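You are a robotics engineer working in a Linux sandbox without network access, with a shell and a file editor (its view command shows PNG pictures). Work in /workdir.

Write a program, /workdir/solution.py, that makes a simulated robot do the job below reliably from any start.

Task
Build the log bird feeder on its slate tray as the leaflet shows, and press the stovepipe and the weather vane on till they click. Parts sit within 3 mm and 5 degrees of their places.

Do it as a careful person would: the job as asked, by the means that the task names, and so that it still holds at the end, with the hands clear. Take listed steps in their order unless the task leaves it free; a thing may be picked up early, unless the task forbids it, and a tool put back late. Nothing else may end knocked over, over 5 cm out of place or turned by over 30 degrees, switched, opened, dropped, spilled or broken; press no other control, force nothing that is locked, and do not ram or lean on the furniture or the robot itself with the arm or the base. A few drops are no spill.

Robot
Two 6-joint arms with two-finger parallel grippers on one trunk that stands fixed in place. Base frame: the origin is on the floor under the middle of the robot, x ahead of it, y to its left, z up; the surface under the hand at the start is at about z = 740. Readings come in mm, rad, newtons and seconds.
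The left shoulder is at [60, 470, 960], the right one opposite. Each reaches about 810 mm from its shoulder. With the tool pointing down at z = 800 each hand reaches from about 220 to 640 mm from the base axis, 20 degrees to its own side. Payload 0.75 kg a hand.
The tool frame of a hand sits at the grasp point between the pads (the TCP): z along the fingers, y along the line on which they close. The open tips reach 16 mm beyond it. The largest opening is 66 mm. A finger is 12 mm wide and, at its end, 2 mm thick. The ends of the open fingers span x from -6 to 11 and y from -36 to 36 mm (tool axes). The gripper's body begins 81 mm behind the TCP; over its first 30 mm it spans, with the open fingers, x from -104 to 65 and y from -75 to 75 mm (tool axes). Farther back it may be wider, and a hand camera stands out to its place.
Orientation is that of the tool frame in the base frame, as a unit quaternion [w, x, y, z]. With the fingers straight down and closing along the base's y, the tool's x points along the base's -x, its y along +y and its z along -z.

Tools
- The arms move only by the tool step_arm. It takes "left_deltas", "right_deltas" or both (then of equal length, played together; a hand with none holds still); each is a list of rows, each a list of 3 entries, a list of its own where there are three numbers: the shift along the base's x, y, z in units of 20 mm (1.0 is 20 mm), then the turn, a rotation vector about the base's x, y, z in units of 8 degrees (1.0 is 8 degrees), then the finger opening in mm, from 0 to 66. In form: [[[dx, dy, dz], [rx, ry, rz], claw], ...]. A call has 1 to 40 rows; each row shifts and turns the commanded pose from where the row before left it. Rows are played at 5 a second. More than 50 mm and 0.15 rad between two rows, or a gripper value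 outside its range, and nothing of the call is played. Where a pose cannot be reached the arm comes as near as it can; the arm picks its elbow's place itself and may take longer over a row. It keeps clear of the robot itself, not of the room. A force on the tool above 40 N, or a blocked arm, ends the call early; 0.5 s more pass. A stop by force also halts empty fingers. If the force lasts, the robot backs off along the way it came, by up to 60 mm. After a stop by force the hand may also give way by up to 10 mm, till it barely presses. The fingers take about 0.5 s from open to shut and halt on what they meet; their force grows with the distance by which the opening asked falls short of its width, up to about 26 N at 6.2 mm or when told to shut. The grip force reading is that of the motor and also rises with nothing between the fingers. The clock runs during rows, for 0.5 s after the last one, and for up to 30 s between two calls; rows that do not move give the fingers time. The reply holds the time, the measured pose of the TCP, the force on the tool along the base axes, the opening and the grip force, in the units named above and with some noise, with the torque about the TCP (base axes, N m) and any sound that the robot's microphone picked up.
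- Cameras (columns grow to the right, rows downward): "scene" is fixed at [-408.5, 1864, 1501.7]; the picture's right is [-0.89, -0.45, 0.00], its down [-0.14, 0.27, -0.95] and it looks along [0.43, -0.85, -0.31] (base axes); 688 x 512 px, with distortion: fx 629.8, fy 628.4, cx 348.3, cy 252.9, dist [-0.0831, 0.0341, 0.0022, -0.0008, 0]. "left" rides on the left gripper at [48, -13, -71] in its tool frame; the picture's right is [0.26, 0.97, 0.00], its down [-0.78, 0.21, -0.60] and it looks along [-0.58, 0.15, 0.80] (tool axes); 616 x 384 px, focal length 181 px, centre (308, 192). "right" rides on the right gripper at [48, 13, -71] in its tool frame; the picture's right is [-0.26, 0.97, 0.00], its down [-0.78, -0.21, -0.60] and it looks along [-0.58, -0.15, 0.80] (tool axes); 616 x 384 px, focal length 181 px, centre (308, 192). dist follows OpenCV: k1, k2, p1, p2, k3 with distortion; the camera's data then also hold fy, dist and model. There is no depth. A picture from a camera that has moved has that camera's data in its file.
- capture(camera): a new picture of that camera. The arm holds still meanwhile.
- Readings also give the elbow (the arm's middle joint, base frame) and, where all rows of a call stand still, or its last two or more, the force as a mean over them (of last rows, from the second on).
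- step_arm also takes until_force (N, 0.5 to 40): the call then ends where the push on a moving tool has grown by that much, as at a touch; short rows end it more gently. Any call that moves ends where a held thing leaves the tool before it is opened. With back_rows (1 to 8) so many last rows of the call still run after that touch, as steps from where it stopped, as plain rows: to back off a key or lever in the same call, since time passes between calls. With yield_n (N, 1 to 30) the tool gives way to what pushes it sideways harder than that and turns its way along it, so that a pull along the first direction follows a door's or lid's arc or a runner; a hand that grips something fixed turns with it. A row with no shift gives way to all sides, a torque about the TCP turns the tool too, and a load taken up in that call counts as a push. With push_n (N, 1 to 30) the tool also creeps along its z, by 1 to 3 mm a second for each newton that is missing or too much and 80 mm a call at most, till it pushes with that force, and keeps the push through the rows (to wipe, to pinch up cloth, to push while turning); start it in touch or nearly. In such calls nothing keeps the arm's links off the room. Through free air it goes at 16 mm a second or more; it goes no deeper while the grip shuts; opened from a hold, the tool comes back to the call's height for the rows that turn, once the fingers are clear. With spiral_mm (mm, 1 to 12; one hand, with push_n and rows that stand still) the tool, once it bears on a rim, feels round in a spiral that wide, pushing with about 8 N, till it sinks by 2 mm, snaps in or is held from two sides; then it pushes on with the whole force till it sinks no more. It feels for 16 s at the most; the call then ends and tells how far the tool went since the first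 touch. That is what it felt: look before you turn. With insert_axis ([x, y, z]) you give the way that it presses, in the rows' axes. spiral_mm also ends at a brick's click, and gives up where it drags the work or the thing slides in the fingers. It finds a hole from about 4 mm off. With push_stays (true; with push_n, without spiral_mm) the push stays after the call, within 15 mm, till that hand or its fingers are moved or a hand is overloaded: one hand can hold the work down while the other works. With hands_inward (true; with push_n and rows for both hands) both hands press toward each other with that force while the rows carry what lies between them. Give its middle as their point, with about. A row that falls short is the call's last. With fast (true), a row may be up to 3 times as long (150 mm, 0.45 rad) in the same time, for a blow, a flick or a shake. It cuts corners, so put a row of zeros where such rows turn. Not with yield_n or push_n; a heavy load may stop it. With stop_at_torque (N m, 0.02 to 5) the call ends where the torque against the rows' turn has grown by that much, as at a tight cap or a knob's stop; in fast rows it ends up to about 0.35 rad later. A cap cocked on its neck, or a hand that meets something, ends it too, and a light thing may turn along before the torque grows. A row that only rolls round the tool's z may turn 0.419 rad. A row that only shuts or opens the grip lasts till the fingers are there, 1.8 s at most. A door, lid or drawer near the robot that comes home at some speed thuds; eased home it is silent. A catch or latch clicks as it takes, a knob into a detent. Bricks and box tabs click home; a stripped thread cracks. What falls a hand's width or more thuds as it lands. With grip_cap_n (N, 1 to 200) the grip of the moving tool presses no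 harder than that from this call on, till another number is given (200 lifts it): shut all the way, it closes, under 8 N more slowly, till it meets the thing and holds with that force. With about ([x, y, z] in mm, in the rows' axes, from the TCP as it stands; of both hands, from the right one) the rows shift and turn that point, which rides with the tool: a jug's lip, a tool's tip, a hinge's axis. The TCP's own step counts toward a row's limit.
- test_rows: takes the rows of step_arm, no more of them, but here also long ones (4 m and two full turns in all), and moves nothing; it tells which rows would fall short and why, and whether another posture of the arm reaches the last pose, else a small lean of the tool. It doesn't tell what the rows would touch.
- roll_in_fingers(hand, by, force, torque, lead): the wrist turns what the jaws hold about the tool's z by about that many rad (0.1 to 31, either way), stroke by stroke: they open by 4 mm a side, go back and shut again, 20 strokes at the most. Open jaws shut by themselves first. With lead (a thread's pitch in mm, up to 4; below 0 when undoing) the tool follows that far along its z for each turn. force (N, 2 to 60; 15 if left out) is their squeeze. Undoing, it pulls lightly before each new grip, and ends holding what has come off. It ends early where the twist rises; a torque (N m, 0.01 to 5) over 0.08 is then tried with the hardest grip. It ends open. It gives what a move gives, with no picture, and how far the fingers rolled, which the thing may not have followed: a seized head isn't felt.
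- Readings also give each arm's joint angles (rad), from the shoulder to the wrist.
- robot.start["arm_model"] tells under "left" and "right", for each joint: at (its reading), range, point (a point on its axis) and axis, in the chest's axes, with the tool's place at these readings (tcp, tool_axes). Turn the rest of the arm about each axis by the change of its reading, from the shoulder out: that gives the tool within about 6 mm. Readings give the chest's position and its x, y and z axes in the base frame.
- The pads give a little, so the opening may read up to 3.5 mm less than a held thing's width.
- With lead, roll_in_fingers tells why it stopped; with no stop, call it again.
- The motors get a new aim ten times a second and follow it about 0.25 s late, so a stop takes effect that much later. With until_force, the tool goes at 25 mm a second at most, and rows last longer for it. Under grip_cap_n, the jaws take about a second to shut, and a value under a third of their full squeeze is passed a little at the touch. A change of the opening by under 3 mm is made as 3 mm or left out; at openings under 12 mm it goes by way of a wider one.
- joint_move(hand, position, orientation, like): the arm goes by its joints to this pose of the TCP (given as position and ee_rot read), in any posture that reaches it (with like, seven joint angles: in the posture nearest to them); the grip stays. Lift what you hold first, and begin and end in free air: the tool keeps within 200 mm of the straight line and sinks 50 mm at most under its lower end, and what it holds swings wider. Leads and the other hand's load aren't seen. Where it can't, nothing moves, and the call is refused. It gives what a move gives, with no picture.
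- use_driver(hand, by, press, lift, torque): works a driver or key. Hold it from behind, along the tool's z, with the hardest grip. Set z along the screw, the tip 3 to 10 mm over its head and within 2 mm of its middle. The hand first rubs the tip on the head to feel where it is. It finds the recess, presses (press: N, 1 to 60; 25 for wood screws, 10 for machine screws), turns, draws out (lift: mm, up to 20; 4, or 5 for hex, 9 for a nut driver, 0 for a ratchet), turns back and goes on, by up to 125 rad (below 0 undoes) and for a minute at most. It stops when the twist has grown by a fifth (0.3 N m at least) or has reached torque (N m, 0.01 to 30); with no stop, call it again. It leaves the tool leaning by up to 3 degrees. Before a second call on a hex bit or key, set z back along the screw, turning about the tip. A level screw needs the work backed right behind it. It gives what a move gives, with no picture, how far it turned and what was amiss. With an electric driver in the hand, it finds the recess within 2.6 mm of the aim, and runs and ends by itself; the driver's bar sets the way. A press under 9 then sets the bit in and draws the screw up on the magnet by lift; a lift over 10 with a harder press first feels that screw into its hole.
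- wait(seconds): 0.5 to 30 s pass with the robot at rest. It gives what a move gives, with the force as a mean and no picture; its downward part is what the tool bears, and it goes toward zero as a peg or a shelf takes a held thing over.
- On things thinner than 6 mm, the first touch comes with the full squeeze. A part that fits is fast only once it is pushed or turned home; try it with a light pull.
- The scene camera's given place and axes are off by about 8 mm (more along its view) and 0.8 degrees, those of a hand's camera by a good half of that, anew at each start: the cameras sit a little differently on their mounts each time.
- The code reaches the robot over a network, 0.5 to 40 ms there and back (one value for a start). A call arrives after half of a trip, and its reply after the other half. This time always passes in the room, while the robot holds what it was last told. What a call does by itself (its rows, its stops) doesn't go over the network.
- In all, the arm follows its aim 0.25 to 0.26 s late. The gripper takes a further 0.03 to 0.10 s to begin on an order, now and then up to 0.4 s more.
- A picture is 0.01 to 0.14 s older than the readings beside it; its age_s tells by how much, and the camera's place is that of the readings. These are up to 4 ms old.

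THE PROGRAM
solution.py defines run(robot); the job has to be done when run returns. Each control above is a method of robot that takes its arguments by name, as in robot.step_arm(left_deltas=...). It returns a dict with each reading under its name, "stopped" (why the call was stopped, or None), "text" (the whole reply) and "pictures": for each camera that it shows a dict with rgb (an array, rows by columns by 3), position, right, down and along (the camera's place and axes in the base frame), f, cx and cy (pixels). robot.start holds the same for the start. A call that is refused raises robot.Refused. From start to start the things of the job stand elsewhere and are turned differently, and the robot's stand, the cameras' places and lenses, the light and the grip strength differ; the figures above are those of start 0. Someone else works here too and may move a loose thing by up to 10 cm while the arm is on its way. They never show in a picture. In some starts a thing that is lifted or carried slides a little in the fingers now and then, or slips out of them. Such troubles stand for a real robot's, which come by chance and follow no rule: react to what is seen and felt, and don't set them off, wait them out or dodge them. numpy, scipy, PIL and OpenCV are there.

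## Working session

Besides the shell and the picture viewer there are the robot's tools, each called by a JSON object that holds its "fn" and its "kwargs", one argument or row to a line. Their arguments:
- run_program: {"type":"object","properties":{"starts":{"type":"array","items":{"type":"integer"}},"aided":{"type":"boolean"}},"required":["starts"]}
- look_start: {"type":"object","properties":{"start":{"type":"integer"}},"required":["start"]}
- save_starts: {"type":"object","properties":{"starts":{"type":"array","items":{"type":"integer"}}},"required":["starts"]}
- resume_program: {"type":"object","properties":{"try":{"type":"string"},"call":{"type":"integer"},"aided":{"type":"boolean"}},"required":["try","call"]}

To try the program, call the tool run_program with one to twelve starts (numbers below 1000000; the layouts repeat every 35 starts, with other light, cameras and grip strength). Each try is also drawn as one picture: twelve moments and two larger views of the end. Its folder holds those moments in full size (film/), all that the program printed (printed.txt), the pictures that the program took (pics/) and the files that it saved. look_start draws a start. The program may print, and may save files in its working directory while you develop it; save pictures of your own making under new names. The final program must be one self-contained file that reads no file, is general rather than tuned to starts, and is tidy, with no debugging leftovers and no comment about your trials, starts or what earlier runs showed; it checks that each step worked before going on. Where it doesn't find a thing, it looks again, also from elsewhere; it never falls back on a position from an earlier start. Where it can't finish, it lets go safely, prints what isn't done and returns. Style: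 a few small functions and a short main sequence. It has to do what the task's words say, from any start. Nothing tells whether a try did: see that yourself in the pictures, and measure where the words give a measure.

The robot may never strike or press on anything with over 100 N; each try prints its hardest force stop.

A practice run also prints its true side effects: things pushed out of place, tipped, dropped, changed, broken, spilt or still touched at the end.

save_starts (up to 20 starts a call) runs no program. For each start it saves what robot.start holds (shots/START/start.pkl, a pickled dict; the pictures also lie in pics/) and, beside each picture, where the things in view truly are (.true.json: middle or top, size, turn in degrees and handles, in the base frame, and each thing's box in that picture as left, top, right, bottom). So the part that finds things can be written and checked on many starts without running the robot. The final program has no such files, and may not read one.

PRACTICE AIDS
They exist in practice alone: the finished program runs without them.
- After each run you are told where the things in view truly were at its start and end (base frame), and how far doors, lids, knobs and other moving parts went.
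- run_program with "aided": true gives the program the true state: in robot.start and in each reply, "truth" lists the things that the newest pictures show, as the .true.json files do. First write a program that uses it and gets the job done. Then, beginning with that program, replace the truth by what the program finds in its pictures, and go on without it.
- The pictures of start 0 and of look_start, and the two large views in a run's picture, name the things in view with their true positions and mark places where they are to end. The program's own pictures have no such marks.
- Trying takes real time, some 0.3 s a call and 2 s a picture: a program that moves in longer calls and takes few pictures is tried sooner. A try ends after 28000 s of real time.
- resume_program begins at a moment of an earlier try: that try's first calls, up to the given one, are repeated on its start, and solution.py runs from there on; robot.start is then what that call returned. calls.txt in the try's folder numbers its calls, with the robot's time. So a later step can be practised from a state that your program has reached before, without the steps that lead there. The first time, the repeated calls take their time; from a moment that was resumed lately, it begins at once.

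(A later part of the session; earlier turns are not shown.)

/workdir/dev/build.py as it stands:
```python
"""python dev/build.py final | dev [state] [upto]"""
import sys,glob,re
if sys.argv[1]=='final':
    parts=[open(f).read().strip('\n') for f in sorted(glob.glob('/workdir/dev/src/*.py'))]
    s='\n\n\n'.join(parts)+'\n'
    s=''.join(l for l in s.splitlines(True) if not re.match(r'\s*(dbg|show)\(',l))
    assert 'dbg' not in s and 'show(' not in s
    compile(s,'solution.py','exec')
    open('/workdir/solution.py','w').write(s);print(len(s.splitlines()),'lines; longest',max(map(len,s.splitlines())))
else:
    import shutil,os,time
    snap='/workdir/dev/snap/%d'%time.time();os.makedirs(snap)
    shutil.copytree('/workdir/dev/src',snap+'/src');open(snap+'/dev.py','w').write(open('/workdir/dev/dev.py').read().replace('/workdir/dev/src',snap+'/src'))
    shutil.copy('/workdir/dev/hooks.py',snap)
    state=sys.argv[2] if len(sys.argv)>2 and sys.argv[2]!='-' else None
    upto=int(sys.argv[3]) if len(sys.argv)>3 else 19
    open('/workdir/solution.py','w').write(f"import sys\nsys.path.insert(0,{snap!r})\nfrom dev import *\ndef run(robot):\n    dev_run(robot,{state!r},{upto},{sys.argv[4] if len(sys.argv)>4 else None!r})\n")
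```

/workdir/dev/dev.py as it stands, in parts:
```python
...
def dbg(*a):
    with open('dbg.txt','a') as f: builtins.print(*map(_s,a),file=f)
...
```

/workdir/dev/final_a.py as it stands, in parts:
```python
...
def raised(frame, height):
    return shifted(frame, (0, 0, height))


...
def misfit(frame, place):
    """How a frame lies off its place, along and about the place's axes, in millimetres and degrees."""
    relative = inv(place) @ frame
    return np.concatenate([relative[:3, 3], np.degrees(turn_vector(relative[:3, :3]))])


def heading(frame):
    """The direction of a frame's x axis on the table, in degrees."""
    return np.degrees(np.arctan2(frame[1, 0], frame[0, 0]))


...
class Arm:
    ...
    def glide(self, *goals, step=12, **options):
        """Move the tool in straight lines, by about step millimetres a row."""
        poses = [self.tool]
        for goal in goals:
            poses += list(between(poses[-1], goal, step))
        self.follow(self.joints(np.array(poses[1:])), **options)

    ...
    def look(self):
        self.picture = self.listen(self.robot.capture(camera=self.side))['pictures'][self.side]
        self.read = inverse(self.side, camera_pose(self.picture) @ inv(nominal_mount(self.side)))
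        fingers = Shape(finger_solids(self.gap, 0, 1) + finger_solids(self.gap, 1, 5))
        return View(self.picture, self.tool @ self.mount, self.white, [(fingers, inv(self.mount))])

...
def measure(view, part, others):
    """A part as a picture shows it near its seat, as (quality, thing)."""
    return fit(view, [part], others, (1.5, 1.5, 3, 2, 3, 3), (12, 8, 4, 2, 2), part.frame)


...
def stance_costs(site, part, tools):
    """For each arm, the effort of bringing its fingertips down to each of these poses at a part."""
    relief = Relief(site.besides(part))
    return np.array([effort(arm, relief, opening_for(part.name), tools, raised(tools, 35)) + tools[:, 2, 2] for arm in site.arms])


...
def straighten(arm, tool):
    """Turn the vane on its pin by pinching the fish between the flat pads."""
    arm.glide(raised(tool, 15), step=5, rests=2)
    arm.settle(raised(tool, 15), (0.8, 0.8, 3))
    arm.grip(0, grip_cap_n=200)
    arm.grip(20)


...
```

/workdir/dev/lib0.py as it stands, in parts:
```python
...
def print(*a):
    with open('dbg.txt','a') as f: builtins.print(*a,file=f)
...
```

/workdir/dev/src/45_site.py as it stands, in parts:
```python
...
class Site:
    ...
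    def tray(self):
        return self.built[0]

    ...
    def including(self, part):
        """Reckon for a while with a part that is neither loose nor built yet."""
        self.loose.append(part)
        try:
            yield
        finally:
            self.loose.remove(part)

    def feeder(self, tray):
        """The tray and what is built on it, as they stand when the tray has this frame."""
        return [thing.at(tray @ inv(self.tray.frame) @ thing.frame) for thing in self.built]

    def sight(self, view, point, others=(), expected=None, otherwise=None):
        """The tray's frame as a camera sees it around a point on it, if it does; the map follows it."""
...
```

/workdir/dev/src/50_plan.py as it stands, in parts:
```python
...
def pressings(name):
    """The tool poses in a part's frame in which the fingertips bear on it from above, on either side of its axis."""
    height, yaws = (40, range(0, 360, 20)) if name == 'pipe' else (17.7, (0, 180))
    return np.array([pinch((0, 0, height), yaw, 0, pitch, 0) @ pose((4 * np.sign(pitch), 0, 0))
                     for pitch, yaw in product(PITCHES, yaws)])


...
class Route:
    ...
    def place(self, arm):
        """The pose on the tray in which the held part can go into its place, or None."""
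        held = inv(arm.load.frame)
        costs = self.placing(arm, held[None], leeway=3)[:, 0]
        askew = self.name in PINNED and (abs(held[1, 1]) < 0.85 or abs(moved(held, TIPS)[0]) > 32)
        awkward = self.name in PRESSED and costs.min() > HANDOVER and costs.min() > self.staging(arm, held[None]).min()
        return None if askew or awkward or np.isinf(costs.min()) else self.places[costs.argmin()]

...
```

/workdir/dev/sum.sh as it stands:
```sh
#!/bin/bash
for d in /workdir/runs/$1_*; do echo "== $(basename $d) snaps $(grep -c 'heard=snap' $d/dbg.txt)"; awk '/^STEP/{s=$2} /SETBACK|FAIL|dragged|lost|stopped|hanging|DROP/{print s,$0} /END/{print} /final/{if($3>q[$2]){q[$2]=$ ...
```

{"fn": "run_program", "kwargs": {
  "starts": [4200,4201,4202,4203,4204,4205,4206,4229]
}}

```text
start 4200: the program ran to its end; ended at 1366 s after 600 calls; force stops 0; side effects: none; picture: runs/047_start4200/film.png
truly, at the start (base frame, mm): birch perch middle [348.0, -11.0, 746.0], turned -175.0 degrees; birch perch middle [645.0, -123.0, 746.0], turned -91.0 degrees; long log middle [316.0, 353.0, 752.0], turned -72.0 degrees; long log middle [388.0, 350.0, 752.0], turned -94.0 degrees; short log middle [340.0, 234.0, 752.0], turned 178.0 degrees; short log middle [319.0, 80.0, 752.0], turned 108.0 degrees; long log middle [437.0, 363.0, 752.0], turned -95.0 degrees; long log middle [491.0, 365.0, 752.0], turned -92.0 degrees; short log middle [436.0, 204.0, 752.0], turned -90.0 degrees; short log middle [518.0, 217.0, 752.0], turned -47.0 degrees; long log middle [562.0, 489.0, 752.0], turned -159.0 degrees; long log middle [657.0, 404.0, 752.0], turned -3.0 degrees; short log middle [647.0, 322.0, 752.0], turned -179.0 degrees; short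 log middle [634.0, 120.0, 752.0], turned 101.0 degrees; red gable middle [504.0, -202.0, 789.0], turned -83.0 degrees; green gable middle [593.0, -194.0, 789.0], turned -91.0 degrees
truly, at the end (base frame, mm): birch perch middle [508.0, -96.0, 776.0], turned 179.0 degrees; birch perch middle [509.0, 90.0, 776.0], turned 180.0 degrees; long log middle [474.0, -4.0, 789.0], turned 90.0 degrees; long log middle [544.0, -4.0, 789.0], turned -90.0 degrees; short log middle [510.0, 41.0, 778.0], turned 0.0 degrees; short log middle [509.0, -49.0, 778.0], turned 0.0 degrees; long log middle [473.0, -2.0, 766.0], turned -90.0 degrees; long log middle [544.0, -3.0, 766.0], turned 89.0 degrees; short log middle [509.0, -49.0, 801.0], turned 0.0 degrees; short log middle [510.0, 41.0, 801.0], turned 0.0 degrees; long log middle [544.0, -3.0, 813.0], turned -90.0 degrees; long log middle [475.0, -4.0, 813.0], turned -90.0 degrees; short log middle [509.0, -49.0, 825.0], turned 180.0 degrees; short log middle [510.0, 42.0, 825.0], turned -179.0 degrees; red gable middle [473.0, -2.0, 875.0], turned -91.0 degrees; green gable middle [544.0, -4.0, 875.0], turned -90.0 degrees

start 4201: the program ran to its end; ended at 1261 s after 589 calls; force stops 0; side effects: none; picture: runs/047_start4201/film.png
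truly, at the start (base frame, mm): birch perch middle [304.0, -19.0, 746.0], turned 81.0 degrees; birch perch middle [363.0, 27.0, 746.0], turned -98.0 degrees; long log middle [322.0, 413.0, 752.0], turned -92.0 degrees; long log middle [363.0, 368.0, 752.0], turned -91.0 degrees; short log middle [313.0, 170.0, 752.0], turned 69.0 degrees; short log middle [385.0, 188.0, 752.0], turned -83.0 degrees; long log middle [434.0, 352.0, 752.0], turned -79.0 degrees; long log middle [546.0, 338.0, 752.0], turned -74.0 degrees; short log middle [485.0, 204.0, 752.0], turned -89.0 degrees; short log middle [637.0, 48.0, 752.0], turned -117.0 degrees; long log middle [713.0, 271.0, 752.0], turned 84.0 degrees; long log middle [638.0, 418.0, 752.0], turned 94.0 degrees; short log middle [565.0, 188.0, 752.0], turned 88.0 degrees; short log middle [618.0, 264.0, 752.0], turned -78.0 degrees; red gable middle [510.0, -197.0, 789.0], turned -88.0 degrees; green gable middle [580.0, -247.0, 789.0], turned -84.0 degrees
truly, at the end (base frame, mm): birch perch middle [503.0, -92.0, 776.0], turned 180.0 degrees; birch perch middle [504.0, 94.0, 776.0], turned 180.0 degrees; long log middle [468.0, 2.0, 789.0], turned 90.0 degrees; long log middle [537.0, 2.0, 789.0], turned 90.0 degrees; short log middle [503.0, -43.0, 778.0], turned 0.0 degrees; short log middle [503.0, -43.0, 801.0], turned 0.0 degrees; long log middle [537.0, 2.0, 766.0], turned -91.0 degrees; long log middle [468.0, 2.0, 766.0], turned -90.0 degrees; short log middle [503.0, 47.0, 778.0], turned 0.0 degrees; long log middle [468.0, 2.0, 813.0], turned 89.0 degrees; long log middle [537.0, 2.0, 813.0], turned 90.0 degrees; short log middle [502.0, -43.0, 825.0], turned 0.0 degrees; red gable middle [468.0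, 2.0, 875.0], turned -90.0 degrees; shingled roof middle [504.0, 2.0, 882.0], turned -91.0 degrees; stovepipe middle [538.0, 1.0, 936.0], turned -84.0 degrees; fish weather vane middle [468.0, 2.0, 938.0], turned -88.0 degrees

start 4202: the program ran to its end; ended at 1194 s after 572 calls; force stops 0; side effects: none; picture: runs/047_start4202/film.png
truly, at the start (base frame, mm): birch perch middle [258.0, 23.0, 746.0], turned -111.0 degrees; birch perch middle [324.0, 80.0, 746.0], turned 81.0 degrees; long log middle [267.0, 429.0, 752.0], turned -84.0 degrees; long log middle [315.0, 432.0, 752.0], turned -89.0 degrees; short log middle [258.0, 273.0, 752.0], turned -113.0 degrees; short log middle [324.0, 225.0, 752.0], turned -94.0 degrees; long log middle [361.0, 404.0, 752.0], turned -95.0 degrees; long log middle [441.0, 399.0, 752.0], turned -88.0 degrees; short log middle [391.0, 254.0, 752.0], turned -74.0 degrees; short log middle [591.0, 130.0, 752.0], turned -47.0 degrees; long log middle [543.0, 446.0, 752.0], turned 84.0 degrees; long log middle [542.0, 288.0, 752.0], turned -93.0 degrees; short log middle [453.0, 248.0, 752.0], turned -83.0 degrees; short log middle [642.0, 396.0, 752.0], turned 82.0 degrees; red gable middle [459.0, -147.0, 789.0], turned -91.0 degrees; green gable middle [516.0, -164.0, 789.0], turned -88.0 degrees
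truly, at the end (base frame, mm): birch perch middle [456.0, 143.0, 776.0], turned 180.0 degrees; birch perch middle [454.0, -43.0, 776.0], turned 0.0 degrees; long log middle [421.0, 49.0, 813.0], turned 90.0 degrees; long log middle [491.0, 49.0, 813.0], turned 90.0 degrees; short log middle [456.0, 4.0, 825.0], turned -1.0 degrees; short log middle [456.0, 94.0, 778.0], turned 0.0 degrees; long log middle [421.0, 49.0, 789.0], turned 90.0 degrees; long log middle [421.0, 49.0, 766.0], turned 90.0 degrees; short log middle [455.0, 4.0, 778.0], turned 180.0 degrees; short log middle [456.0, 94.0, 801.0], turned 0.0 degrees; long log middle [491.0, 49.0, 789.0], turned 90.0 degrees; long log middle [491.0, 49.0, 766.0], turned -90.0 degrees; short log middle [456.0, 4.0, 801.0], turned 180.0 degrees; short log middle [456.0, 94.0, 825.0], turned -1.0 degrees; red gable middle [420.0, 50.0, 875.0], turned -90.0 degrees; shingled roof middle [456.0, 50.0, 882.0], turned -90.0 degrees

start 4203: the program ran to its end; ended at 1310 s after 585 calls; force stops 0; side effects: none; picture: runs/047_start4203/film.png
truly, at the start (base frame, mm): birch perch middle [358.0, -109.0, 746.0], turned -88.0 degrees; birch perch middle [324.0, -29.0, 746.0], turned -87.0 degrees; long log middle [268.0, 316.0, 752.0], turned -78.0 degrees; long log middle [331.0, 346.0, 752.0], turned -90.0 degrees; short log middle [247.0, -100.0, 752.0], turned -105.0 degrees; short log middle [276.0, 142.0, 752.0], turned 43.0 degrees; long log middle [392.0, 339.0, 752.0], turned -85.0 degrees; long log middle [446.0, 271.0, 752.0], turned -85.0 degrees; short log middle [380.0, 147.0, 752.0], turned -108.0 degrees; short log middle [602.0, -43.0, 752.0], turned 57.0 degrees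; long log middle [498.0, 315.0, 752.0], turned -90.0 degrees; long log middle [555.0, 315.0, 752.0], turned -88.0 degrees; short log middle [713.0, 238.0, 752.0], turned -75.0 degrees; short log middle [611.0, 138.0, 752.0], turned -77.0 degrees; red gable middle [475.0, -253.0, 789.0], turned -90.0 degrees; green gable middle [613.0, -246.0, 789.0], turned -84.0 degrees
truly, at the end (base frame, mm): birch perch middle [454.0, 44.0, 776.0], turned -180.0 degrees; birch perch middle [454.0, -142.0, 776.0], turned 0.0 degrees; long log middle [489.0, -48.0, 789.0], turned 90.0 degrees; long log middle [420.0, -48.0, 813.0], turned 90.0 degrees; short log middle [455.0, -94.0, 801.0], turned 0.0 degrees; short log middle [454.0, -4.0, 778.0], turned -180.0 degrees; long log middle [489.0, -49.0, 766.0], turned -90.0 degrees; long log middle [419.0, -49.0, 766.0], turned 90.0 degrees; short log middle [454.0, -93.0, 825.0], turned -180.0 degrees; short log middle [454.0, -95.0, 778.0], turned 0.0 degrees; long log middle [420.0, -49.0, 789.0], turned -90.0 degrees; long log middle [489.0, -48.0, 813.0], turned -90.0 degrees; short log middle [454.0, -3.0, 825.0], turned -180.0 degrees; short log middle [454.0, -3.0, 801.0], turned 0.0 degrees; red gable middle [420.0, -50.0, 875.0], turned -91.0 degrees; shingled roof middle [455.0, -50.0, 882.0], turned -90.0 degrees

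start 4204: the program ran to its end; ended at 1295 s after 586 calls; force stops 0; side effects: none; picture: runs/047_start4204/film.png
truly, at the start (base frame, mm): birch perch middle [333.0, -139.0, 746.0], turned -70.0 degrees; birch perch middle [296.0, -256.0, 746.0], turned -179.0 degrees; long log middle [244.0, 298.0, 752.0], turned -89.0 degrees; long log middle [309.0, 321.0, 752.0], turned -99.0 degrees; short log middle [243.0, 123.0, 752.0], turned -78.0 degrees; short log middle [561.0, 424.0, 752.0], turned -150.0 degrees; long log middle [390.0, 332.0, 752.0], turned -82.0 degrees; long log middle [454.0, 318.0, 752.0], turned -92.0 degrees; short log middle [329.0, 45.0, 752.0], turned 79.0 degrees; short log middle [383.0, 184.0, 752.0], turned -96.0 degrees; long log middle [543.0, 284.0, 752.0], turned -85.0 degrees; long log middle [618.0, 123.0, 752.0], turned -63.0 degrees; short log middle [458.0, 154.0, 752.0], turned -111.0 degrees; short log middle [729.0, 235.0, 752.0], turned -16.0 degrees; red gable middle [421.0, -277.0, 789.0], turned -119.0 degrees; green gable middle [587.0, -143.0, 789.0], turned -93.0 degrees
truly, at the end (base frame, mm): birch perch middle [454.0, -143.0, 776.0], turned -180.0 degrees; birch perch middle [454.0, 43.0, 776.0], turned 180.0 degrees; long log middle [420.0, -51.0, 813.0], turned -89.0 degrees; long log middle [419.0, -50.0, 789.0], turned 90.0 degrees; short log middle [455.0, -95.0, 801.0], turned -180.0 degrees; short log middle [454.0, -96.0, 825.0], turned -180.0 degrees; long log middle [489.0, -49.0, 789.0], turned -90.0 degrees; long log middle [490.0, -49.0, 766.0], turned -90.0 degrees; short log middle [455.0, -95.0, 778.0], turned 0.0 degrees; short log middle [454.0, -5.0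, 801.0], turned 0.0 degrees; long log middle [420.0, -49.0, 766.0], turned -90.0 degrees; long log middle [489.0, -51.0, 813.0], turned -90.0 degrees; short log middle [454.0, -5.0, 778.0], turned 0.0 degrees; red gable middle [419.0, -50.0, 875.0], turned 90.0 degrees; shingled roof middle [454.0, -50.0, 882.0], turned -90.0 degrees; stovepipe middle [489.0, -51.0, 936.0], turned 161.0 degrees

start 4205: the program ran to its end; ended at 1203 s after 563 calls; force stops 0; side effects: none; picture: runs/047_start4205/film.png
truly, at the start (base frame, mm): birch perch middle [227.0, 23.0, 746.0], turned 93.0 degrees; birch perch middle [380.0, -132.0, 746.0], turned 42.0 degrees; long log middle [244.0, 424.0, 752.0], turned -93.0 degrees; long log middle [313.0, 420.0, 752.0], turned -94.0 degrees; short log middle [307.0, 80.0, 752.0], turned 144.0 degrees; short log middle [304.0, 270.0, 752.0], turned 138.0 degrees; long log middle [377.0, 412.0, 752.0], turned -87.0 degrees; long log middle [457.0, 422.0, 752.0], turned -92.0 degrees; short log middle [391.0, 259.0, 752.0], turned -84.0 degrees; short log middle [444.0, 250.0, 752.0], turned -90.0 degrees; long log middle [522.0, 449.0, 752.0], turned -84.0 degrees; long log middle [656.0, 397.0, 752.0], turned 112.0 degrees; short log middle [508.0, 290.0, 752.0], turned -87.0 degrees; short log middle [558.0, 231.0, 752.0], turned -84.0 degrees; red gable middle [517.0, -164.0, 789.0], turned -75.0 degrees; green gable middle [589.0, -49.0, 789.0], turned -81.0 degrees
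truly, at the end (base frame, mm): birch perch middle [455.0, 142.0, 776.0], turned 180.0 degrees; birch perch middle [454.0, -43.0, 776.0], turned 180.0 degrees; long log middle [421.0, 49.0, 813.0], turned 90.0 degrees; long log middle [421.0, 49.0, 789.0], turned 89.0 degrees; short log middle [456.0, 94.0, 801.0], turned 0.0 degrees; short log middle [456.0, 94.0, 825.0], turned 0.0 degrees; long log middle [491.0, 49.0, 789.0], turned 89.0 degrees; long log middle [491.0, 49.0, 766.0], turned -90.0 degrees; short log middle [455.0, 94.0, 778.0], turned 180.0 degrees; short log middle [456.0, 4.0, 825.0], turned 0.0 degrees; long log middle [420.0, 49.0, 766.0], turned -90.0 degrees; long log middle [491.0, 49.0, 813.0], turned 90.0 degrees; short log middle [454.0, 4.0, 801.0], turned 0.0 degrees; short log middle [454.0, 4.0, 778.0], turned 0.0 degrees; red gable middle [420.0, 49.0, 875.0], turned -90.0 degrees; green gable middle [490.0, 49.0, 875.0], turned -90.0 degrees

start 4206: the program ran to its end; ended at 1232 s after 555 calls; force stops 0; side effects: none; picture: runs/047_start4206/film.png
truly, at the start (base frame, mm): birch perch middle [302.0, -62.0, 746.0], turned 12.0 degrees; birch perch middle [230.0, 266.0, 746.0], turned -92.0 degrees; long log middle [237.0, 441.0, 752.0], turned -84.0 degrees; long log middle [306.0, 436.0, 752.0], turned -110.0 degrees; short log middle [279.0, 80.0, 752.0], turned 161.0 degrees; short log middle [296.0, 292.0, 752.0], turned -64.0 degrees; long log middle [379.0, 432.0, 752.0], turned -85.0 degrees; long log middle [448.0, 443.0, 752.0], turned -87.0 degrees; short log middle [383.0, 279.0, 752.0], turned -88.0 degrees; short log middle [432.0, 275.0, 752.0], turned -98.0 degrees; long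 log middle [602.0, 322.0, 752.0], turned -90.0 degrees; long log middle [559.0, 526.0, 752.0], turned 147.0 degrees; short log middle [581.0, 151.0, 752.0], turned 106.0 degrees; short log middle [541.0, 342.0, 752.0], turned 70.0 degrees; red gable middle [476.0, -164.0, 789.0], turned -89.0 degrees; green gable middle [582.0, -50.0, 789.0], turned -88.0 degrees
truly, at the end (base frame, mm): birch perch middle [454.0, -43.0, 776.0], turned -180.0 degrees; birch perch middle [456.0, 142.0, 776.0], turned 180.0 degrees; long log middle [420.0, 50.0, 813.0], turned 90.0 degrees; long log middle [490.0, 49.0, 813.0], turned -90.0 degrees; short log middle [456.0, 94.0, 778.0], turned 0.0 degrees; short log middle [455.0, 4.0, 778.0], turned -180.0 degrees; long log middle [491.0, 49.0, 789.0], turned 90.0 degrees; long log middle [491.0, 49.0, 766.0], turned -90.0 degrees; short log middle [456.0, 94.0, 801.0], turned 180.0 degrees; short log middle [456.0, 4.0, 825.0], turned 0.0 degrees; long log middle [421.0, 49.0, 789.0], turned -90.0 degrees; long log middle [420.0, 49.0, 766.0], turned 90.0 degrees; short log middle [456.0, 94.0, 825.0], turned 180.0 degrees; short log middle [455.0, 4.0, 801.0], turned 180.0 degrees; red gable middle [420.0, 49.0, 875.0], turned -90.0 degrees; shingled roof middle [454.0, 49.0, 882.0], turned -90.0 degrees

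start 4229: the program ran to its end; ended at 1434 s after 663 calls; force stops 0; side effects: none; picture: runs/047_start4229/film.png
truly, at the start (base frame, mm): birch perch middle [305.0, -30.0, 746.0], turned -102.0 degrees; birch perch middle [367.0, -69.0, 746.0], turned -79.0 degrees; long log middle [307.0, 309.0, 752.0], turned -80.0 degrees; long log middle [363.0, 359.0, 752.0], turned -87.0 degrees; short log middle [299.0, 164.0, 752.0], turned -106.0 degrees; short log middle [366.0, 181.0, 752.0], turned 84.0 degrees; long log middle [433.0, 341.0, 752.0], turned -79.0 degrees; long log middle [499.0, 349.0, 752.0], turned -98.0 degrees; short log middle [486.0, 185.0, 752.0], turned -43.0 degrees; short log middle [385.0, 499.0, 752.0], turned 147.0 degrees; long log middle [550.0, 357.0, 752.0], turned -88.0 degrees; long log middle [639.0, 147.0, 752.0], turned 103.0 degrees; short log middle [680.0, 292.0, 752.0], turned 153.0 degrees; short log middle [677.0, 415.0, 752.0], turned -118.0 degrees; red gable middle [447.0, -209.0, 789.0], turned -92.0 degrees; green gable middle [585.0, -230.0, 789.0], turned -70.0 degrees
truly, at the end (base frame, mm): birch perch middle [506.0, -96.0, 776.0], turned 179.0 degrees; birch perch middle [510.0, 90.0, 776.0], turned -1.0 degrees; long log middle [543.0, -3.0, 789.0], turned 90.0 degrees; long log middle [544.0, -4.0, 766.0], turned -91.0 degrees; short log middle [507.0, -49.0, 778.0], turned 179.0 degrees; short log middle [510.0, 41.0, 778.0], turned -1.0 degrees; long log middle [473.0, -2.0, 766.0], turned 89.0 degrees; long log middle [474.0, -3.0, 789.0], turned 89.0 degrees; short log middle [507.0, -49.0, 801.0], turned 179.0 degrees; short log middle [510.0, 41.0, 801.0], turned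 -1.0 degrees; long log middle [544.0, -4.0, 813.0], turned 89.0 degrees; long log middle [474.0, -3.0, 813.0], turned 89.0 degrees; short log middle [507.0, -49.0, 825.0], turned 179.0 degrees; short log middle [510.0, 41.0, 825.0], turned 179.0 degrees; red gable middle [472.0, -3.0, 875.0], turned -91.0 degrees; shingled roof middle [507.0, -4.0, 882.0], turned -91.0 degrees
```

```bash
cd /workdir; dev/sum.sh 047 14; python dev/thr.py 047
```

```text
== 047_start4200 snaps 2
1 9 lost short log [647.2 319.0 751.8]
1 9 SETBACK the short log is not where it was
1 9 hanging 0.31 [7.2 0.8 1.7 1.5 0.2 0.3]
1 10 SETBACK the long log cannot reach its place as it is held
1 18 SETBACK the vane has moved
1 END call 593 t 2143 cpu 128
1  final vane 0.91 [-0.1 -0.2 -0.4 -0.2 0.2 3.6]
1  final pipe 0.49 [0.3 -0.2 -0.4 -0.1 0.3 0.0]
1  final roof 0.90 [-0.2 -0.5 0.2 0.7 -0.5 -0.7]
== 047_start4201 snaps 2
1 11 SETBACK the long log has moved
1 18 SETBACK the vane has moved
1 END call 583 t 2208 cpu 130
1  final vane 0.86 [-0.5 0.1 -0.4 -0.4 -0.1 2.3]
1  final pipe 0.73 [-0.2 0.3 -1.0 -0.5 0.0 -0.0]
1  final roof 0.89 [0.2 0.8 0.5 -0.7 -0.2 -0.2]
== 047_start4202 snaps 2
1 18 SETBACK the vane has moved
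1 END call 566 t 1873 cpu 118
1  final vane 0.78 [-0.6 0.1 -0.2 -0.0 0.7 -0.3]
1  final pipe 0.80 [0.1 0.1 -0.7 0.1 0.6 0.0]
1  final roof 0.86 [0.2 -0.3 0.1 0.4 -0.2 -0.0]
== 047_start4203 snaps 2
1 1 SETBACK the fingers missed the perch
1 18 SETBACK the vane has moved
1 END call 578 t 1916 cpu 126
1  final vane 0.83 [0.7 -0.1 -0.4 -0.4 -0.1 0.3]
1  final pipe 0.58 [0.2 -0.1 -0.5 -0.1 0.3 0.0]
1  final roof 0.89 [0.3 0.3 0.5 -0.3 -0.4 -0.1]
== 047_start4204 snaps 2
2 4 SETBACK the short log has moved
1 11 [327] stopped=stopped in row 5 (left hand): the held thing left the tool; the commanded pose is now the mea
1 11 SETBACK stopped in row 5 (left hand): the held thing left the tool; the commanded pose is now the measured 
1 11 hanging 0.35 [-9.5 0.1 37.9 3.1 1.5 -0.3]
1 END call 579 t 2096 cpu 131
1  final vane 0.78 [0.5 -0.2 0.2 -0.2 -0.5 0.1]
1  final pipe 0.49 [0.3 -0.1 -0.3 -0.1 0.6 0.0]
1  final roof 0.86 [-0.6 -0.8 0.5 0.7 -0.2 -0.3]
== 047_start4205 snaps 2
1 1 SETBACK the fingers missed the perch
1 18 SETBACK the vane has moved
1 END call 557 t 1994 cpu 118
1  final vane 0.80 [-0.3 -0.3 -0.0 0.0 0.6 -1.1]
1  final pipe 0.71 [0.4 -0.2 -0.3 -0.4 -0.1 0.1]
1  final roof 0.87 [-0.5 0.6 0.4 -0.8 -0.1 -0.0]
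== 047_start4206 snaps 2
1 1 SETBACK the perch has moved
1 END call 549 t 2093 cpu 118
1  final vane 0.83 [0.5 -0.3 0.1 -0.3 -0.4 0.4]
1  final pipe 0.61 [-0.1 0.2 -0.3 -0.3 0.5 -0.0]
1  final roof 0.91 [-0.6 0.6 0.2 -0.9 -0.1 0.0]
== 047_start4229 snaps 2
1 10 SETBACK the long log cannot reach its place as it is held
1 16 SETBACK the roof is not on its pins
1 18 SETBACK the vane has moved
1 END call 656 t 2300 cpu 135
1  final vane 0.79 [0.4 -0.1 0.0 -0.2 -0.5 1.1]
1  final pipe 0.43 [0.0 -0.1 -0.5 -0.3 1.1 -0.2]
1  final roof 0.89 [-1.0 -0.4 0.1 0.5 -0.2 -0.0]
047_start4201 17 n 8 toolz [ 0.2  0.8 -0.6] sights [0.9, 1.06, 0.88, 0.94] z -4.0 last [-4.2  0.3 -4.9] thr [ 1.2  2.3 -5.4]
047_start4204 17 n 7 toolz [ 0.8  0.2 -0.6] sights [0.88, 0.9, 0.89, 0.89] z -3.0 last [  1.7   0.8 -10.5] thr [  1.8   0.3 -10.5]
047_start4206 17 n 9 toolz [ 0.   0.8 -0.6] sights [0.98, 0.78, 0.72, 0.85] z -2.5 last [-2.  -1.6 -7.3] thr [-2.1  1.  -7.3]
047_start4229 17 n 4 toolz [ 0.8  0.  -0.6] sights [0.88, 0.97, 0.99, 0.87] z -2.8 last [ 0.5  0.4 -9.9] thr [ 1.5 -0.2 -9.8]
17 [0 3 1 0 1 0 0 1 1 1]
047_start4201 18 n 4 toolz [ 0.2  0.4 -0.9] sights [0.96, 0.86, 0.81, 0.68] z -1.5 last [ 1.4 -0.4 -6.8] thr [ 0.4 -0.6 -7.6]
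047_start4229 18 n 7 toolz [ 0.1  0.4 -0.9] sights [0.93, 0.81, 0.81, 0.77] z -0.7 last [ 0.4 -0.2 -8.4] thr [-0.2 -0.4 -8.4]
18 [0 4 1 1 1 0 0 1]
```

```bash
cd /workdir; for d in runs/04[23457]_*; do awk -v d=${d:5} '/^STEP/{s=$2} s==18&&/^    vane/{v=v" "$2":"$NF} s==18&&/^    push/{n++;y=$8;f=$2;x=$3" "$4} s==18&&/^  press/{p=$2" "$4" "$5" "$6} /final vane/{g=g" "$3":"$NF} END{if(g)print d,"pre",v,"| F",f,x,"yaw",y,p,"| final",g}' $d/dbg.txt; done; awk '/^STEP 18/{p=1} p' runs/047_start4200/dbg.txt | tail -32 | cut -c1-120
```

```text
042_start2000 pre  0.68:-1.3] 0.74:-0.6] | F 3 [0.9 -0.4 yaw 0.0] left [-0.2 0.0 -1.0] | final  0.79:-1.2] 0.80:-0.6]
042_start2002 pre  0.89:-3.0] 0.86:0.1] | F 8 [-0.2 0.1 yaw 0.1] left [-0.5 0.0 -0.9] | final  0.84:0.0] 0.81:0.4]
042_start2008 pre  0.72:1.1] 0.72:0.3] | F 11 [-0.6 1.9 yaw -0.2] left [0.0 0.0 -1.0] | final  0.81:-0.5] 0.84:0.5]
042_start2010 pre  0.84:-0.2] 0.79:0.3] | F 14 [-1.2 -1.5 yaw -0.3] right [0.0 0.0 -1.0] | final  0.80:-1.3] 0.77:0.1]
042_start2011 pre  0.92:0.0] 0.87:-0.3] | F 14 [-1.2 -1.7 yaw -0.4] right [0.2 -0.0 -1.0] | final  0.91:-0.2] 0.82:0.5]
042_start2016 pre  0.86:0.3] 0.73:0.6] | F 11 [-1.1 -0.0 yaw -0.1] left [-0.4 0.0 -0.9] | final  0.86:0.8] 0.87:1.5]
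042_start2025 pre  0.80:-1.3] 0.73:-1.8] | F 8 [-0.8 0.9 yaw 0.1] left [-0.4 0.0 -0.9] | final  0.81:-1.4] 0.81:-0.5]
042_start2030 pre  0.81:0.1] 0.88:0.4] | F 17 [0.0 3.5 yaw 0.4] left [-0.5 0.0 -0.9] | final  0.89:-0.0] 0.79:0.5]
043_start2001 pre  0.82:-1.8] 0.78:-1.2] | F 14 [-0.3 2.6 yaw -0.3] left [-0.2 0.0 -1.0] | final  0.87:-1.0] 0.72:0.2]
043_start2003 pre  0.75:1.1] 0.84:1.2] | F 14 [0.1 0.3 yaw -0.0] left [-0.2 0.0 -1.0] | final  0.84:1.4] 0.78:2.1]
043_start2004 pre  0.81:-1.4] 0.81:-1.2] | F 5 [-1.5 -1.4 yaw 0.2] right [0.0 0.0 -1.0] | final  0.83:-1.1] 0.87:-0.5]
043_start2023 pre  0.77:0.7] 0.73:1.1] | F 8 [2.2 1.6 yaw 0.4] left [-0.2 0.0 -1.0] | final  0.76:0.4] 0.81:1.7]
043_start2024 pre  0.88:0.3] 0.89:0.7] | F 8 [0.1 -2.2 yaw 0.1] right [0.5 -0.0 -0.9] | final  0.85:0.4] 0.80:1.5]
043_start2031 pre  0.82:-1.5] 0.82:-1.9] | F 8 [-1.9 -2.2 yaw 0.3] right [0.5 -0.0 -0.9] | final  0.79:-3.3] 0.77:-2.5]
043_start2034 pre  0.91:-0.2] 0.90:-0.1] | F 8 [0.7 -3.3 yaw -0.2] right [0.2 -0.0 -1.0] | final  0.66:-1.9] 0.74:-0.4]
044_start3012 pre  0.73:-0.9] 0.74:-0.3] | F 14 [0.6 2.0 yaw -0.0] left [-0.2 0.0 -1.0] | final  0.85:-0.6] 0.66:0.1]
044_start3013 pre  0.61:-1.3] 0.57:-2.3] | F 11 [-1.3 -2.0 yaw 0.1] right [0.2 -0.0 -1.0] | final  0.81:-1.1] 0.78:-0.3]
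044_start3020 pre  0.76:0.1] 0.78:0.4] | F 11 [0.7 1.9 yaw 0.4] left [-0.4 0.0 -0.9] | final  0.90:2.1] 0.78:2.9]
044_start3021 pre  | F   yaw   | final  0.68:2.9] 0.86:4.7]
044_start3022 pre  0.77:-0.2] 0.79:-0.1] | F 11 [0.7 -1.0 yaw 0.2] right [0.5 -0.0 -0.9] | final  0.85:-0.0] 0.77:0.7]
044_start3024 pre  0.80:-0.2] 0.77:-0.4] | F 14 [0.2 -0.7 yaw -0.1] right [0.0 0.0 -1.0] | final  0.84:-0.2] 0.76:0.5]
044_start3027 pre  0.85:-1.8] 0.84:-2.2] | F 14 [-0.5 2.5 yaw 0.2] left [-0.4 0.0 -0.9] | final  0.91:1.5] 0.72:1.6]
045_start3518 pre  0.77:0.4] 0.76:-0.0] | F 8 [1.2 2.3 yaw 0.3] left [-0.2 0.0 -1.0] | final  0.81:0.5] 0.82:2.1]
045_start3519 pre  0.92:-0.5] 0.89:-0.5] | F 5 [-0.7 0.3 yaw 0.4] right [0.2 -0.0 -1.0] | final  0.77:-0.2] 0.82:1.0]
045_start3520 pre  0.87:-0.1] 0.75:-0.6] | F 5 [1.1 1.2 yaw -0.2] left [-0.4 0.0 -0.9] | final  0.92:-0.5] 0.82:0.5]
045_start3522 pre  0.97:-0.7] 0.85:-0.9] | F 11 [-1.2 -0.1 yaw -0.4] right [0.2 -0.0 -1.0] | final  0.81:-1.1] 0.83:-0.3]
045_start3524 pre  0.75:-0.2] 0.78:-0.6] | F 8 [-0.3 -1.6 yaw -0.0] left [-0.2 0.0 -1.0] | final  0.84:-1.2] 0.81:-0.6]
045_start3525 pre  0.83:0.9] 0.75:1.3] | F 3 [-0.1 1.3 yaw -0.3] left [-0.2 0.0 -1.0] | final  0.88:0.2] 0.62:1.5]
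045_start3526 pre  0.93:1.0] 0.97:-0.2] | F 8 [1.1 -0.9 yaw -0.5] right [0.2 -0.0 -1.0] | final  0.83:0.3] 0.83:1.4]
047_start4200 pre  0.86:0.5] 0.87:0.7] | F 11 [-0.6 -2.2 yaw -0.1] right [0.5 -0.0 -0.9] | final  0.91:3.6] 0.79:4.7]
047_start4201 pre  0.87:-3.3] 0.91:0.2] | F 14 [-1.6 3.2 yaw 0.3] left [-0.5 0.0 -0.9] | final  0.86:2.3] 0.80:2.9]
047_start4202 pre  0.74:0.3] 0.71:0.7] | F 8 [1.1 0.5 yaw -0.2] left [-0.2 0.0 -1.0] | final  0.78:-0.3] 0.73:0.9]
047_start4203 pre  0.89:-2.0] 0.86:-0.5] | F 5 [-0.2 0.5 yaw 0.1] right [0.2 -0.0 -1.0] | final  0.79:-0.3] 0.83:0.3]
047_start4204 pre  0.90:-0.2] 0.86:0.0] | F 14 [0.8 -1.3 yaw 0.1] right [0.2 -0.0 -1.0] | final  0.71:-0.7] 0.78:0.1]
047_start4205 pre  0.72:-0.8] 0.79:-0.3] | F 8 [0.5 0.8 yaw -0.3] left [-0.2 0.0 -1.0] | final  0.80:-1.1] 0.71:-0.3]
047_start4206 pre  0.80:-1.1] 0.68:-0.8] | F 11 [0.1 -1.0 yaw 0.1] left [-0.2 0.0 -1.0] | final  0.82:-0.6] 0.83:0.4]
047_start4229 pre  0.80:0.8] 0.83:1.2] | F 5 [-0.0 -2.6 yaw 0.1] right [0.5 -0.0 -0.9] | final  0.76:-0.7] 0.79:1.1]
      settle [-0.5 -0.8 -1.2] -5.80
    gap 14.60 [0.1 -0.7 -1.5 0.3 -0.4 -0.0]
    load 0.88 [-0.9 -1.1 -1.0 0.8 -1.1 0.3]
    load 0.87 [-0.0 0.2 0.1 0.1 1.9 0.3]
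    sight 0.87 [0.5 -0.5 0.0 -0.3 -0.1 -0.4]
    load 0.93 [0.2 0.1 -0.3 -0.4 -0.4 0.1]
    sight 0.87 [-0.6 1.0 -0.1 -0.3 -0.2 -0.1]
    load 0.92 [0.5 0.4 -0.8 0.8 0.1 -0.6]
    sight 0.79 [-0.5 1.0 -0.1 -0.3 -0.1 -0.0]
      thread 0 [0.0 0.0 -8.0] [0.1 0.5 -8.1]
    threaded [0.5 -0.1 -8.1 0.4 -0.6 1.0]
  press right -0.87 [0.5 -0.0 -0.9]
    sight 0.94 [-0.6 1.0 0.1 -0.1 0.1 -0.2]
    vane 0.86 [0.1 0.5 0.4 0.0 -0.6 0.5]
    sight 0.96 [0.0 -0.2 0.1 -0.1 -0.0 0.0]
    vane 0.87 [-0.1 0.6 0.2 -0.0 0.1 0.7]
      settle [0.4 0.6 2.4] 9.60
    push 1.50 [-0.3 -0.7 1.5 0.1 0.1 0.1] [9.4 5.7 11.1] 10.70
    push 3 [-0.5 -0.8 1.3 0.2 -0.0 0.3] [9.1 5.8 14.2] 10.60
    push 5 [-0.5 -0.9 1.3 0.2 0.2 0.0] [1.5 -1.1 12.8] 10.60
    push 8 [-0.8 -1.7 0.7 0.2 0.1 0.0] [6.3 3.6 17.9] 10.60
      [591] heard=snap
    push 11 [-0.6 -2.2 -0.5 -0.0 0.2 -0.1] [9.0 5.9 21.7] 9.80
END call 593 t 2143 cpu 128
    sight 0.82 [0.3 1.2 -0.0 -0.2 -0.4 -0.5]
  final roof 0.88 [-0.2 0.4 0.1 -0.8 -0.2 -1.0]
  final pipe 0.43 [0.1 -0.4 0.1 0.0 -1.0 0.1]
  final vane 0.91 [-0.1 -0.2 -0.4 -0.2 0.2 3.6]
    sight 0.76 [-0.5 1.5 0.0 0.2 -0.1 -0.8]
  final roof 0.90 [-0.2 -0.5 0.2 0.7 -0.5 -0.7]
  final pipe 0.49 [0.3 -0.2 -0.4 -0.1 0.3 0.0]
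  final vane 0.79 [0.9 0.1 -0.1 -0.2 -0.6 4.7]
```

```bash
cd /workdir; cat >> dev/hooks.py <<'E'
def turnvane(site):
    part=site.built.pop();place=STEPS[-1][1];stances=pressings('vane');costs=stance_costs(site,part,part.frame@stances)
    side,st=np.unravel_index(costs.argmin(),costs.shape);arm=site.arms[side];stance=stances[st]
    with site.including(part):
        site.go(arm,raised(part.frame@stance,35),opening=20)
        for k in range(4):
            view=arm.look();tray=site.sight(view,place[:3,3],[],None,site.tray.frame)
            q,seen=measure(view,part.at(tray@place),site.feeder(tray));dbg('TURN',k,q,misfit(seen.frame,tray@place),tray[:3,3],heading(tray));print('vane',k,round(q,2),misfit(seen.frame,tray@place))
            if k in(1,2): straighten(arm,tray@place@stance)
            arm.glide(raised(tray@place@stance,16),step=5,rests=2)
        arm.glide(raised(arm.tool,40),step=6)
    site.built.append(part)
E
python dev/build.py dev /workdir/runs/047_start4200/state19.pkl 19 turnvane; python -c "
import pickle;print(pickle.load(open('/workdir/runs/047_start4200/state19.pkl','rb'))['call'])"
```

```text
593
```

{"fn": "resume_program", "kwargs": {
  "try": "047_start4200",
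  "call": 593
}}

```text
start 4200: the program ran to its end; ended at 1392 s after 27 calls; force stops 0; side effects: none; picture: runs/048_start4200/film.png
truly, at the start (base frame, mm): birch perch middle [348.0, -11.0, 746.0], turned -175.0 degrees; birch perch middle [645.0, -123.0, 746.0], turned -91.0 degrees; long log middle [316.0, 353.0, 752.0], turned -72.0 degrees; long log middle [388.0, 350.0, 752.0], turned -94.0 degrees; short log middle [340.0, 234.0, 752.0], turned 178.0 degrees; short log middle [319.0, 80.0, 752.0], turned 108.0 degrees; long log middle [437.0, 363.0, 752.0], turned -95.0 degrees; long log middle [491.0, 365.0, 752.0], turned -92.0 degrees; short log middle [436.0, 204.0, 752.0], turned -90.0 degrees; short log middle [518.0, 217.0, 752.0], turned -47.0 degrees; long log middle [562.0, 489.0, 752.0], turned -159.0 degrees; long log middle [657.0, 404.0, 752.0], turned -3.0 degrees; short log middle [647.0, 322.0, 752.0], turned -179.0 degrees; short log middle [634.0, 120.0, 752.0], turned 101.0 degrees; red gable middle [504.0, -202.0, 789.0], turned -83.0 degrees; green gable middle [593.0, -194.0, 789.0], turned -91.0 degrees
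truly, at the end (base frame, mm): birch perch middle [508.0, -96.0, 776.0], turned 179.0 degrees; birch perch middle [509.0, 90.0, 776.0], turned 180.0 degrees; long log middle [474.0, -4.0, 789.0], turned 90.0 degrees; long log middle [544.0, -4.0, 789.0], turned -90.0 degrees; short log middle [510.0, 41.0, 778.0], turned 0.0 degrees; short log middle [509.0, -49.0, 778.0], turned 0.0 degrees; long log middle [473.0, -2.0, 766.0], turned -90.0 degrees; long log middle [544.0, -3.0, 766.0], turned 89.0 degrees; short log middle [509.0, -49.0, 801.0], turned 0.0 degrees; short log middle [510.0, 41.0, 801.0], turned 0.0 degrees; long log middle [544.0, -3.0, 813.0], turned -90.0 degrees; long log middle [475.0, -4.0, 813.0], turned -90.0 degrees; short log middle [509.0, -49.0, 825.0], turned 180.0 degrees; short log middle [510.0, 42.0, 825.0], turned -179.0 degrees; red gable middle [474.0, -2.0, 875.0], turned -91.0 degrees; green gable middle [544.0, -4.0, 875.0], turned -90.0 degrees
vane 0 0.8 [0.16 0.55 0.25 0.17 0.01 4.42]
vane 1 0.88 [ 0.51  0.37  0.8   0.05 -1.28  3.83]
vane 2 0.81 [0.32 0.5  0.39 0.23 0.2  3.36]
vane 3 0.87 [ 0.42  0.22  0.24  0.15 -0.83  3.8 ]
```

```bash
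cd /workdir; sed -n '/^def straighten/,/^def secure/p' dev/src/60_handle.py; python -c "
import pickle;print(pickle.load(open('/workdir/runs/047_start4200/state18.pkl','rb'))['call'])"; cat dev/build.py
```

```text
def straighten(arm, tool):
    """Turn the vane on its pin by pinching the fish between the flat pads."""
    arm.glide(raised(tool, 15), step=5, rests=2)
    arm.settle(raised(tool, 15), (0.8, 0.8, 3))
    arm.grip(0, grip_cap_n=200)
    arm.grip(20)


def press(site, arm, part, stance):
    """Press the pipe or the vane straight down with the fingertips, harder and harder, till it clicks."""
    place, tray = inv(site.tray.frame) @ part.frame, site.tray.frame
    site.go(arm, raised(part.frame @ stance, 35), opening=20)
    for height in (16, 6):
        view = arm.look()
        if (tray := site.sight(view, place[:3, 3], [], tray, tray if height < 10 else None)) is None:
            raise Setback('the feeder is not in its place')
        if part.name == 'vane':
            quality, seen = measure(view, part.at(tray @ place), site.feeder(tray))
            dbg('    vane', quality, misfit(seen.frame, tray @ place))
            show('vane %.2f' % quality, view, [seen], site.feeder(tray))
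            if quality < 0.4 or abs(misfit(seen.frame, tray @ place)[5]) > 2:
                straighten(arm, tray @ place @ stance)
        arm.glide(raised(tray @ place @ stance, height), step=5, rests=2)
    tool, lead = tray @ place @ stance, np.zeros(2)
    arm.grip(9)
    arm.settle(raised(tool, 4), (1, 1, 4))
    for force in (1.5, 3, *range(5, 30, 3)):
        error = (tool - arm.tool)[:3, 3]
        lead += 0.5 * (error[:2] - error[:2].clip(-0.8, 0.8))
        arm.push(shifted(tool, (*lead, -error[2])), force)
        dbg('    push', force, diff(arm.tool, tool), np.array(arm.reply[arm.side + '_mean force']), arm.gap)
        if arm.clicked or arm.tool[2, 3] < tool[2, 3] - 9:
            break


def press_home(site, name, place):
    """Press the pipe or the vane till it clicks, from another side each time."""
    tried = np.zeros((len(site.arms), len(stances := pressings(name))))
    for _ in range(5):
        part = Thing(name, site.tray.frame @ place)
        costs = stance_costs(site, part, part.frame @ stances)
        if any(arm.clicked for arm in site.arms) or np.isinf(costs.min()):
            break
        side, stance = np.unravel_index((costs + tried).argmin(), costs.shape)
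        arm, tried[side] = site.arms[side], tried[side] + 0.5 * (stances[:, :3, 2] @ stances[stance, :3, 2] > 0.95)
        dbg('  press', arm.side, costs[side, stance], stances[stance, :3, 2])
        with suppress(Setback), site.including(part):
            press(site, arm, part, stances[stance])
        with suppress(Setback):
            arm.glide(raised(arm.tool, 3), rests=2)
            arm.glide(raised(arm.tool, 40), step=6, opening=16)
        if not arm.clicked and not inspect(site):
            raise Setback(f'the {name} is off its pin')
    if not any(arm.clicked for arm in site.arms):
        raise Failure(f'the {name} did not click')


def secure(site):
542
"""python dev/build.py final | dev [state] [upto]"""
import sys,glob,re
if sys.argv[1]=='final':
    parts=[open(f).read().strip('\n') for f in sorted(glob.glob('/workdir/dev/src/*.py'))]
    s='\n\n\n'.join(parts)+'\n'
    s=''.join(l for l in s.splitlines(True) if not re.match(r'\s*(dbg|show)\(',l))
    assert 'dbg' not in s and 'show(' not in s
    compile(s,'solution.py','exec')
    open('/workdir/solution.py','w').write(s);print(len(s.splitlines()),'lines; longest',max(map(len,s.splitlines())))
else:
    import shutil,os,time
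    snap='/workdir/dev/snap/%d'%time.time();os.makedirs(snap)
    shutil.copytree('/workdir/dev/src',snap+'/src');open(snap+'/dev.py','w').write(open('/workdir/dev/dev.py').read().replace('/workdir/dev/src',snap+'/src'))
    shutil.copy('/workdir/dev/hooks.py',snap)
    state=sys.argv[2] if len(sys.argv)>2 and sys.argv[2]!='-' else None
    upto=int(sys.argv[3]) if len(sys.argv)>3 else 19
    open('/workdir/solution.py','w').write(f"import sys\nsys.path.insert(0,{snap!r})\nfrom dev import *\ndef run(robot):\n    dev_run(robot,{state!r},{upto},{sys.argv[4] if len(sys.argv)>4 else None!r})\n")
```

```bash
cd /workdir && ls dev/src && wc -l dev/src/* && ls runs | tail -20
```

```text
00_head.py
10_geometry.py
15_parts.py
20_vision.py
25_search.py
30_arm.py
40_setup.py
45_site.py
50_plan.py
60_handle.py
70_main.py
   38 dev/src/00_head.py
  136 dev/src/10_geometry.py
  101 dev/src/15_parts.py
  161 dev/src/20_vision.py
  213 dev/src/25_search.py
  272 dev/src/30_arm.py
   86 dev/src/40_setup.py
  142 dev/src/45_site.py
  241 dev/src/50_plan.py
  441 dev/src/60_handle.py
   47 dev/src/70_main.py
 1878 total
045_start3524
045_start3525
045_start3526
046_start7097
046_start7098
046_start7099
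046_start7100
046_start7101
046_start7102
046_start7103
046_start7104
047_start4200
047_start4201
047_start4202
047_start4203
047_start4204
047_start4205
047_start4206
047_start4229
048_start4200
```

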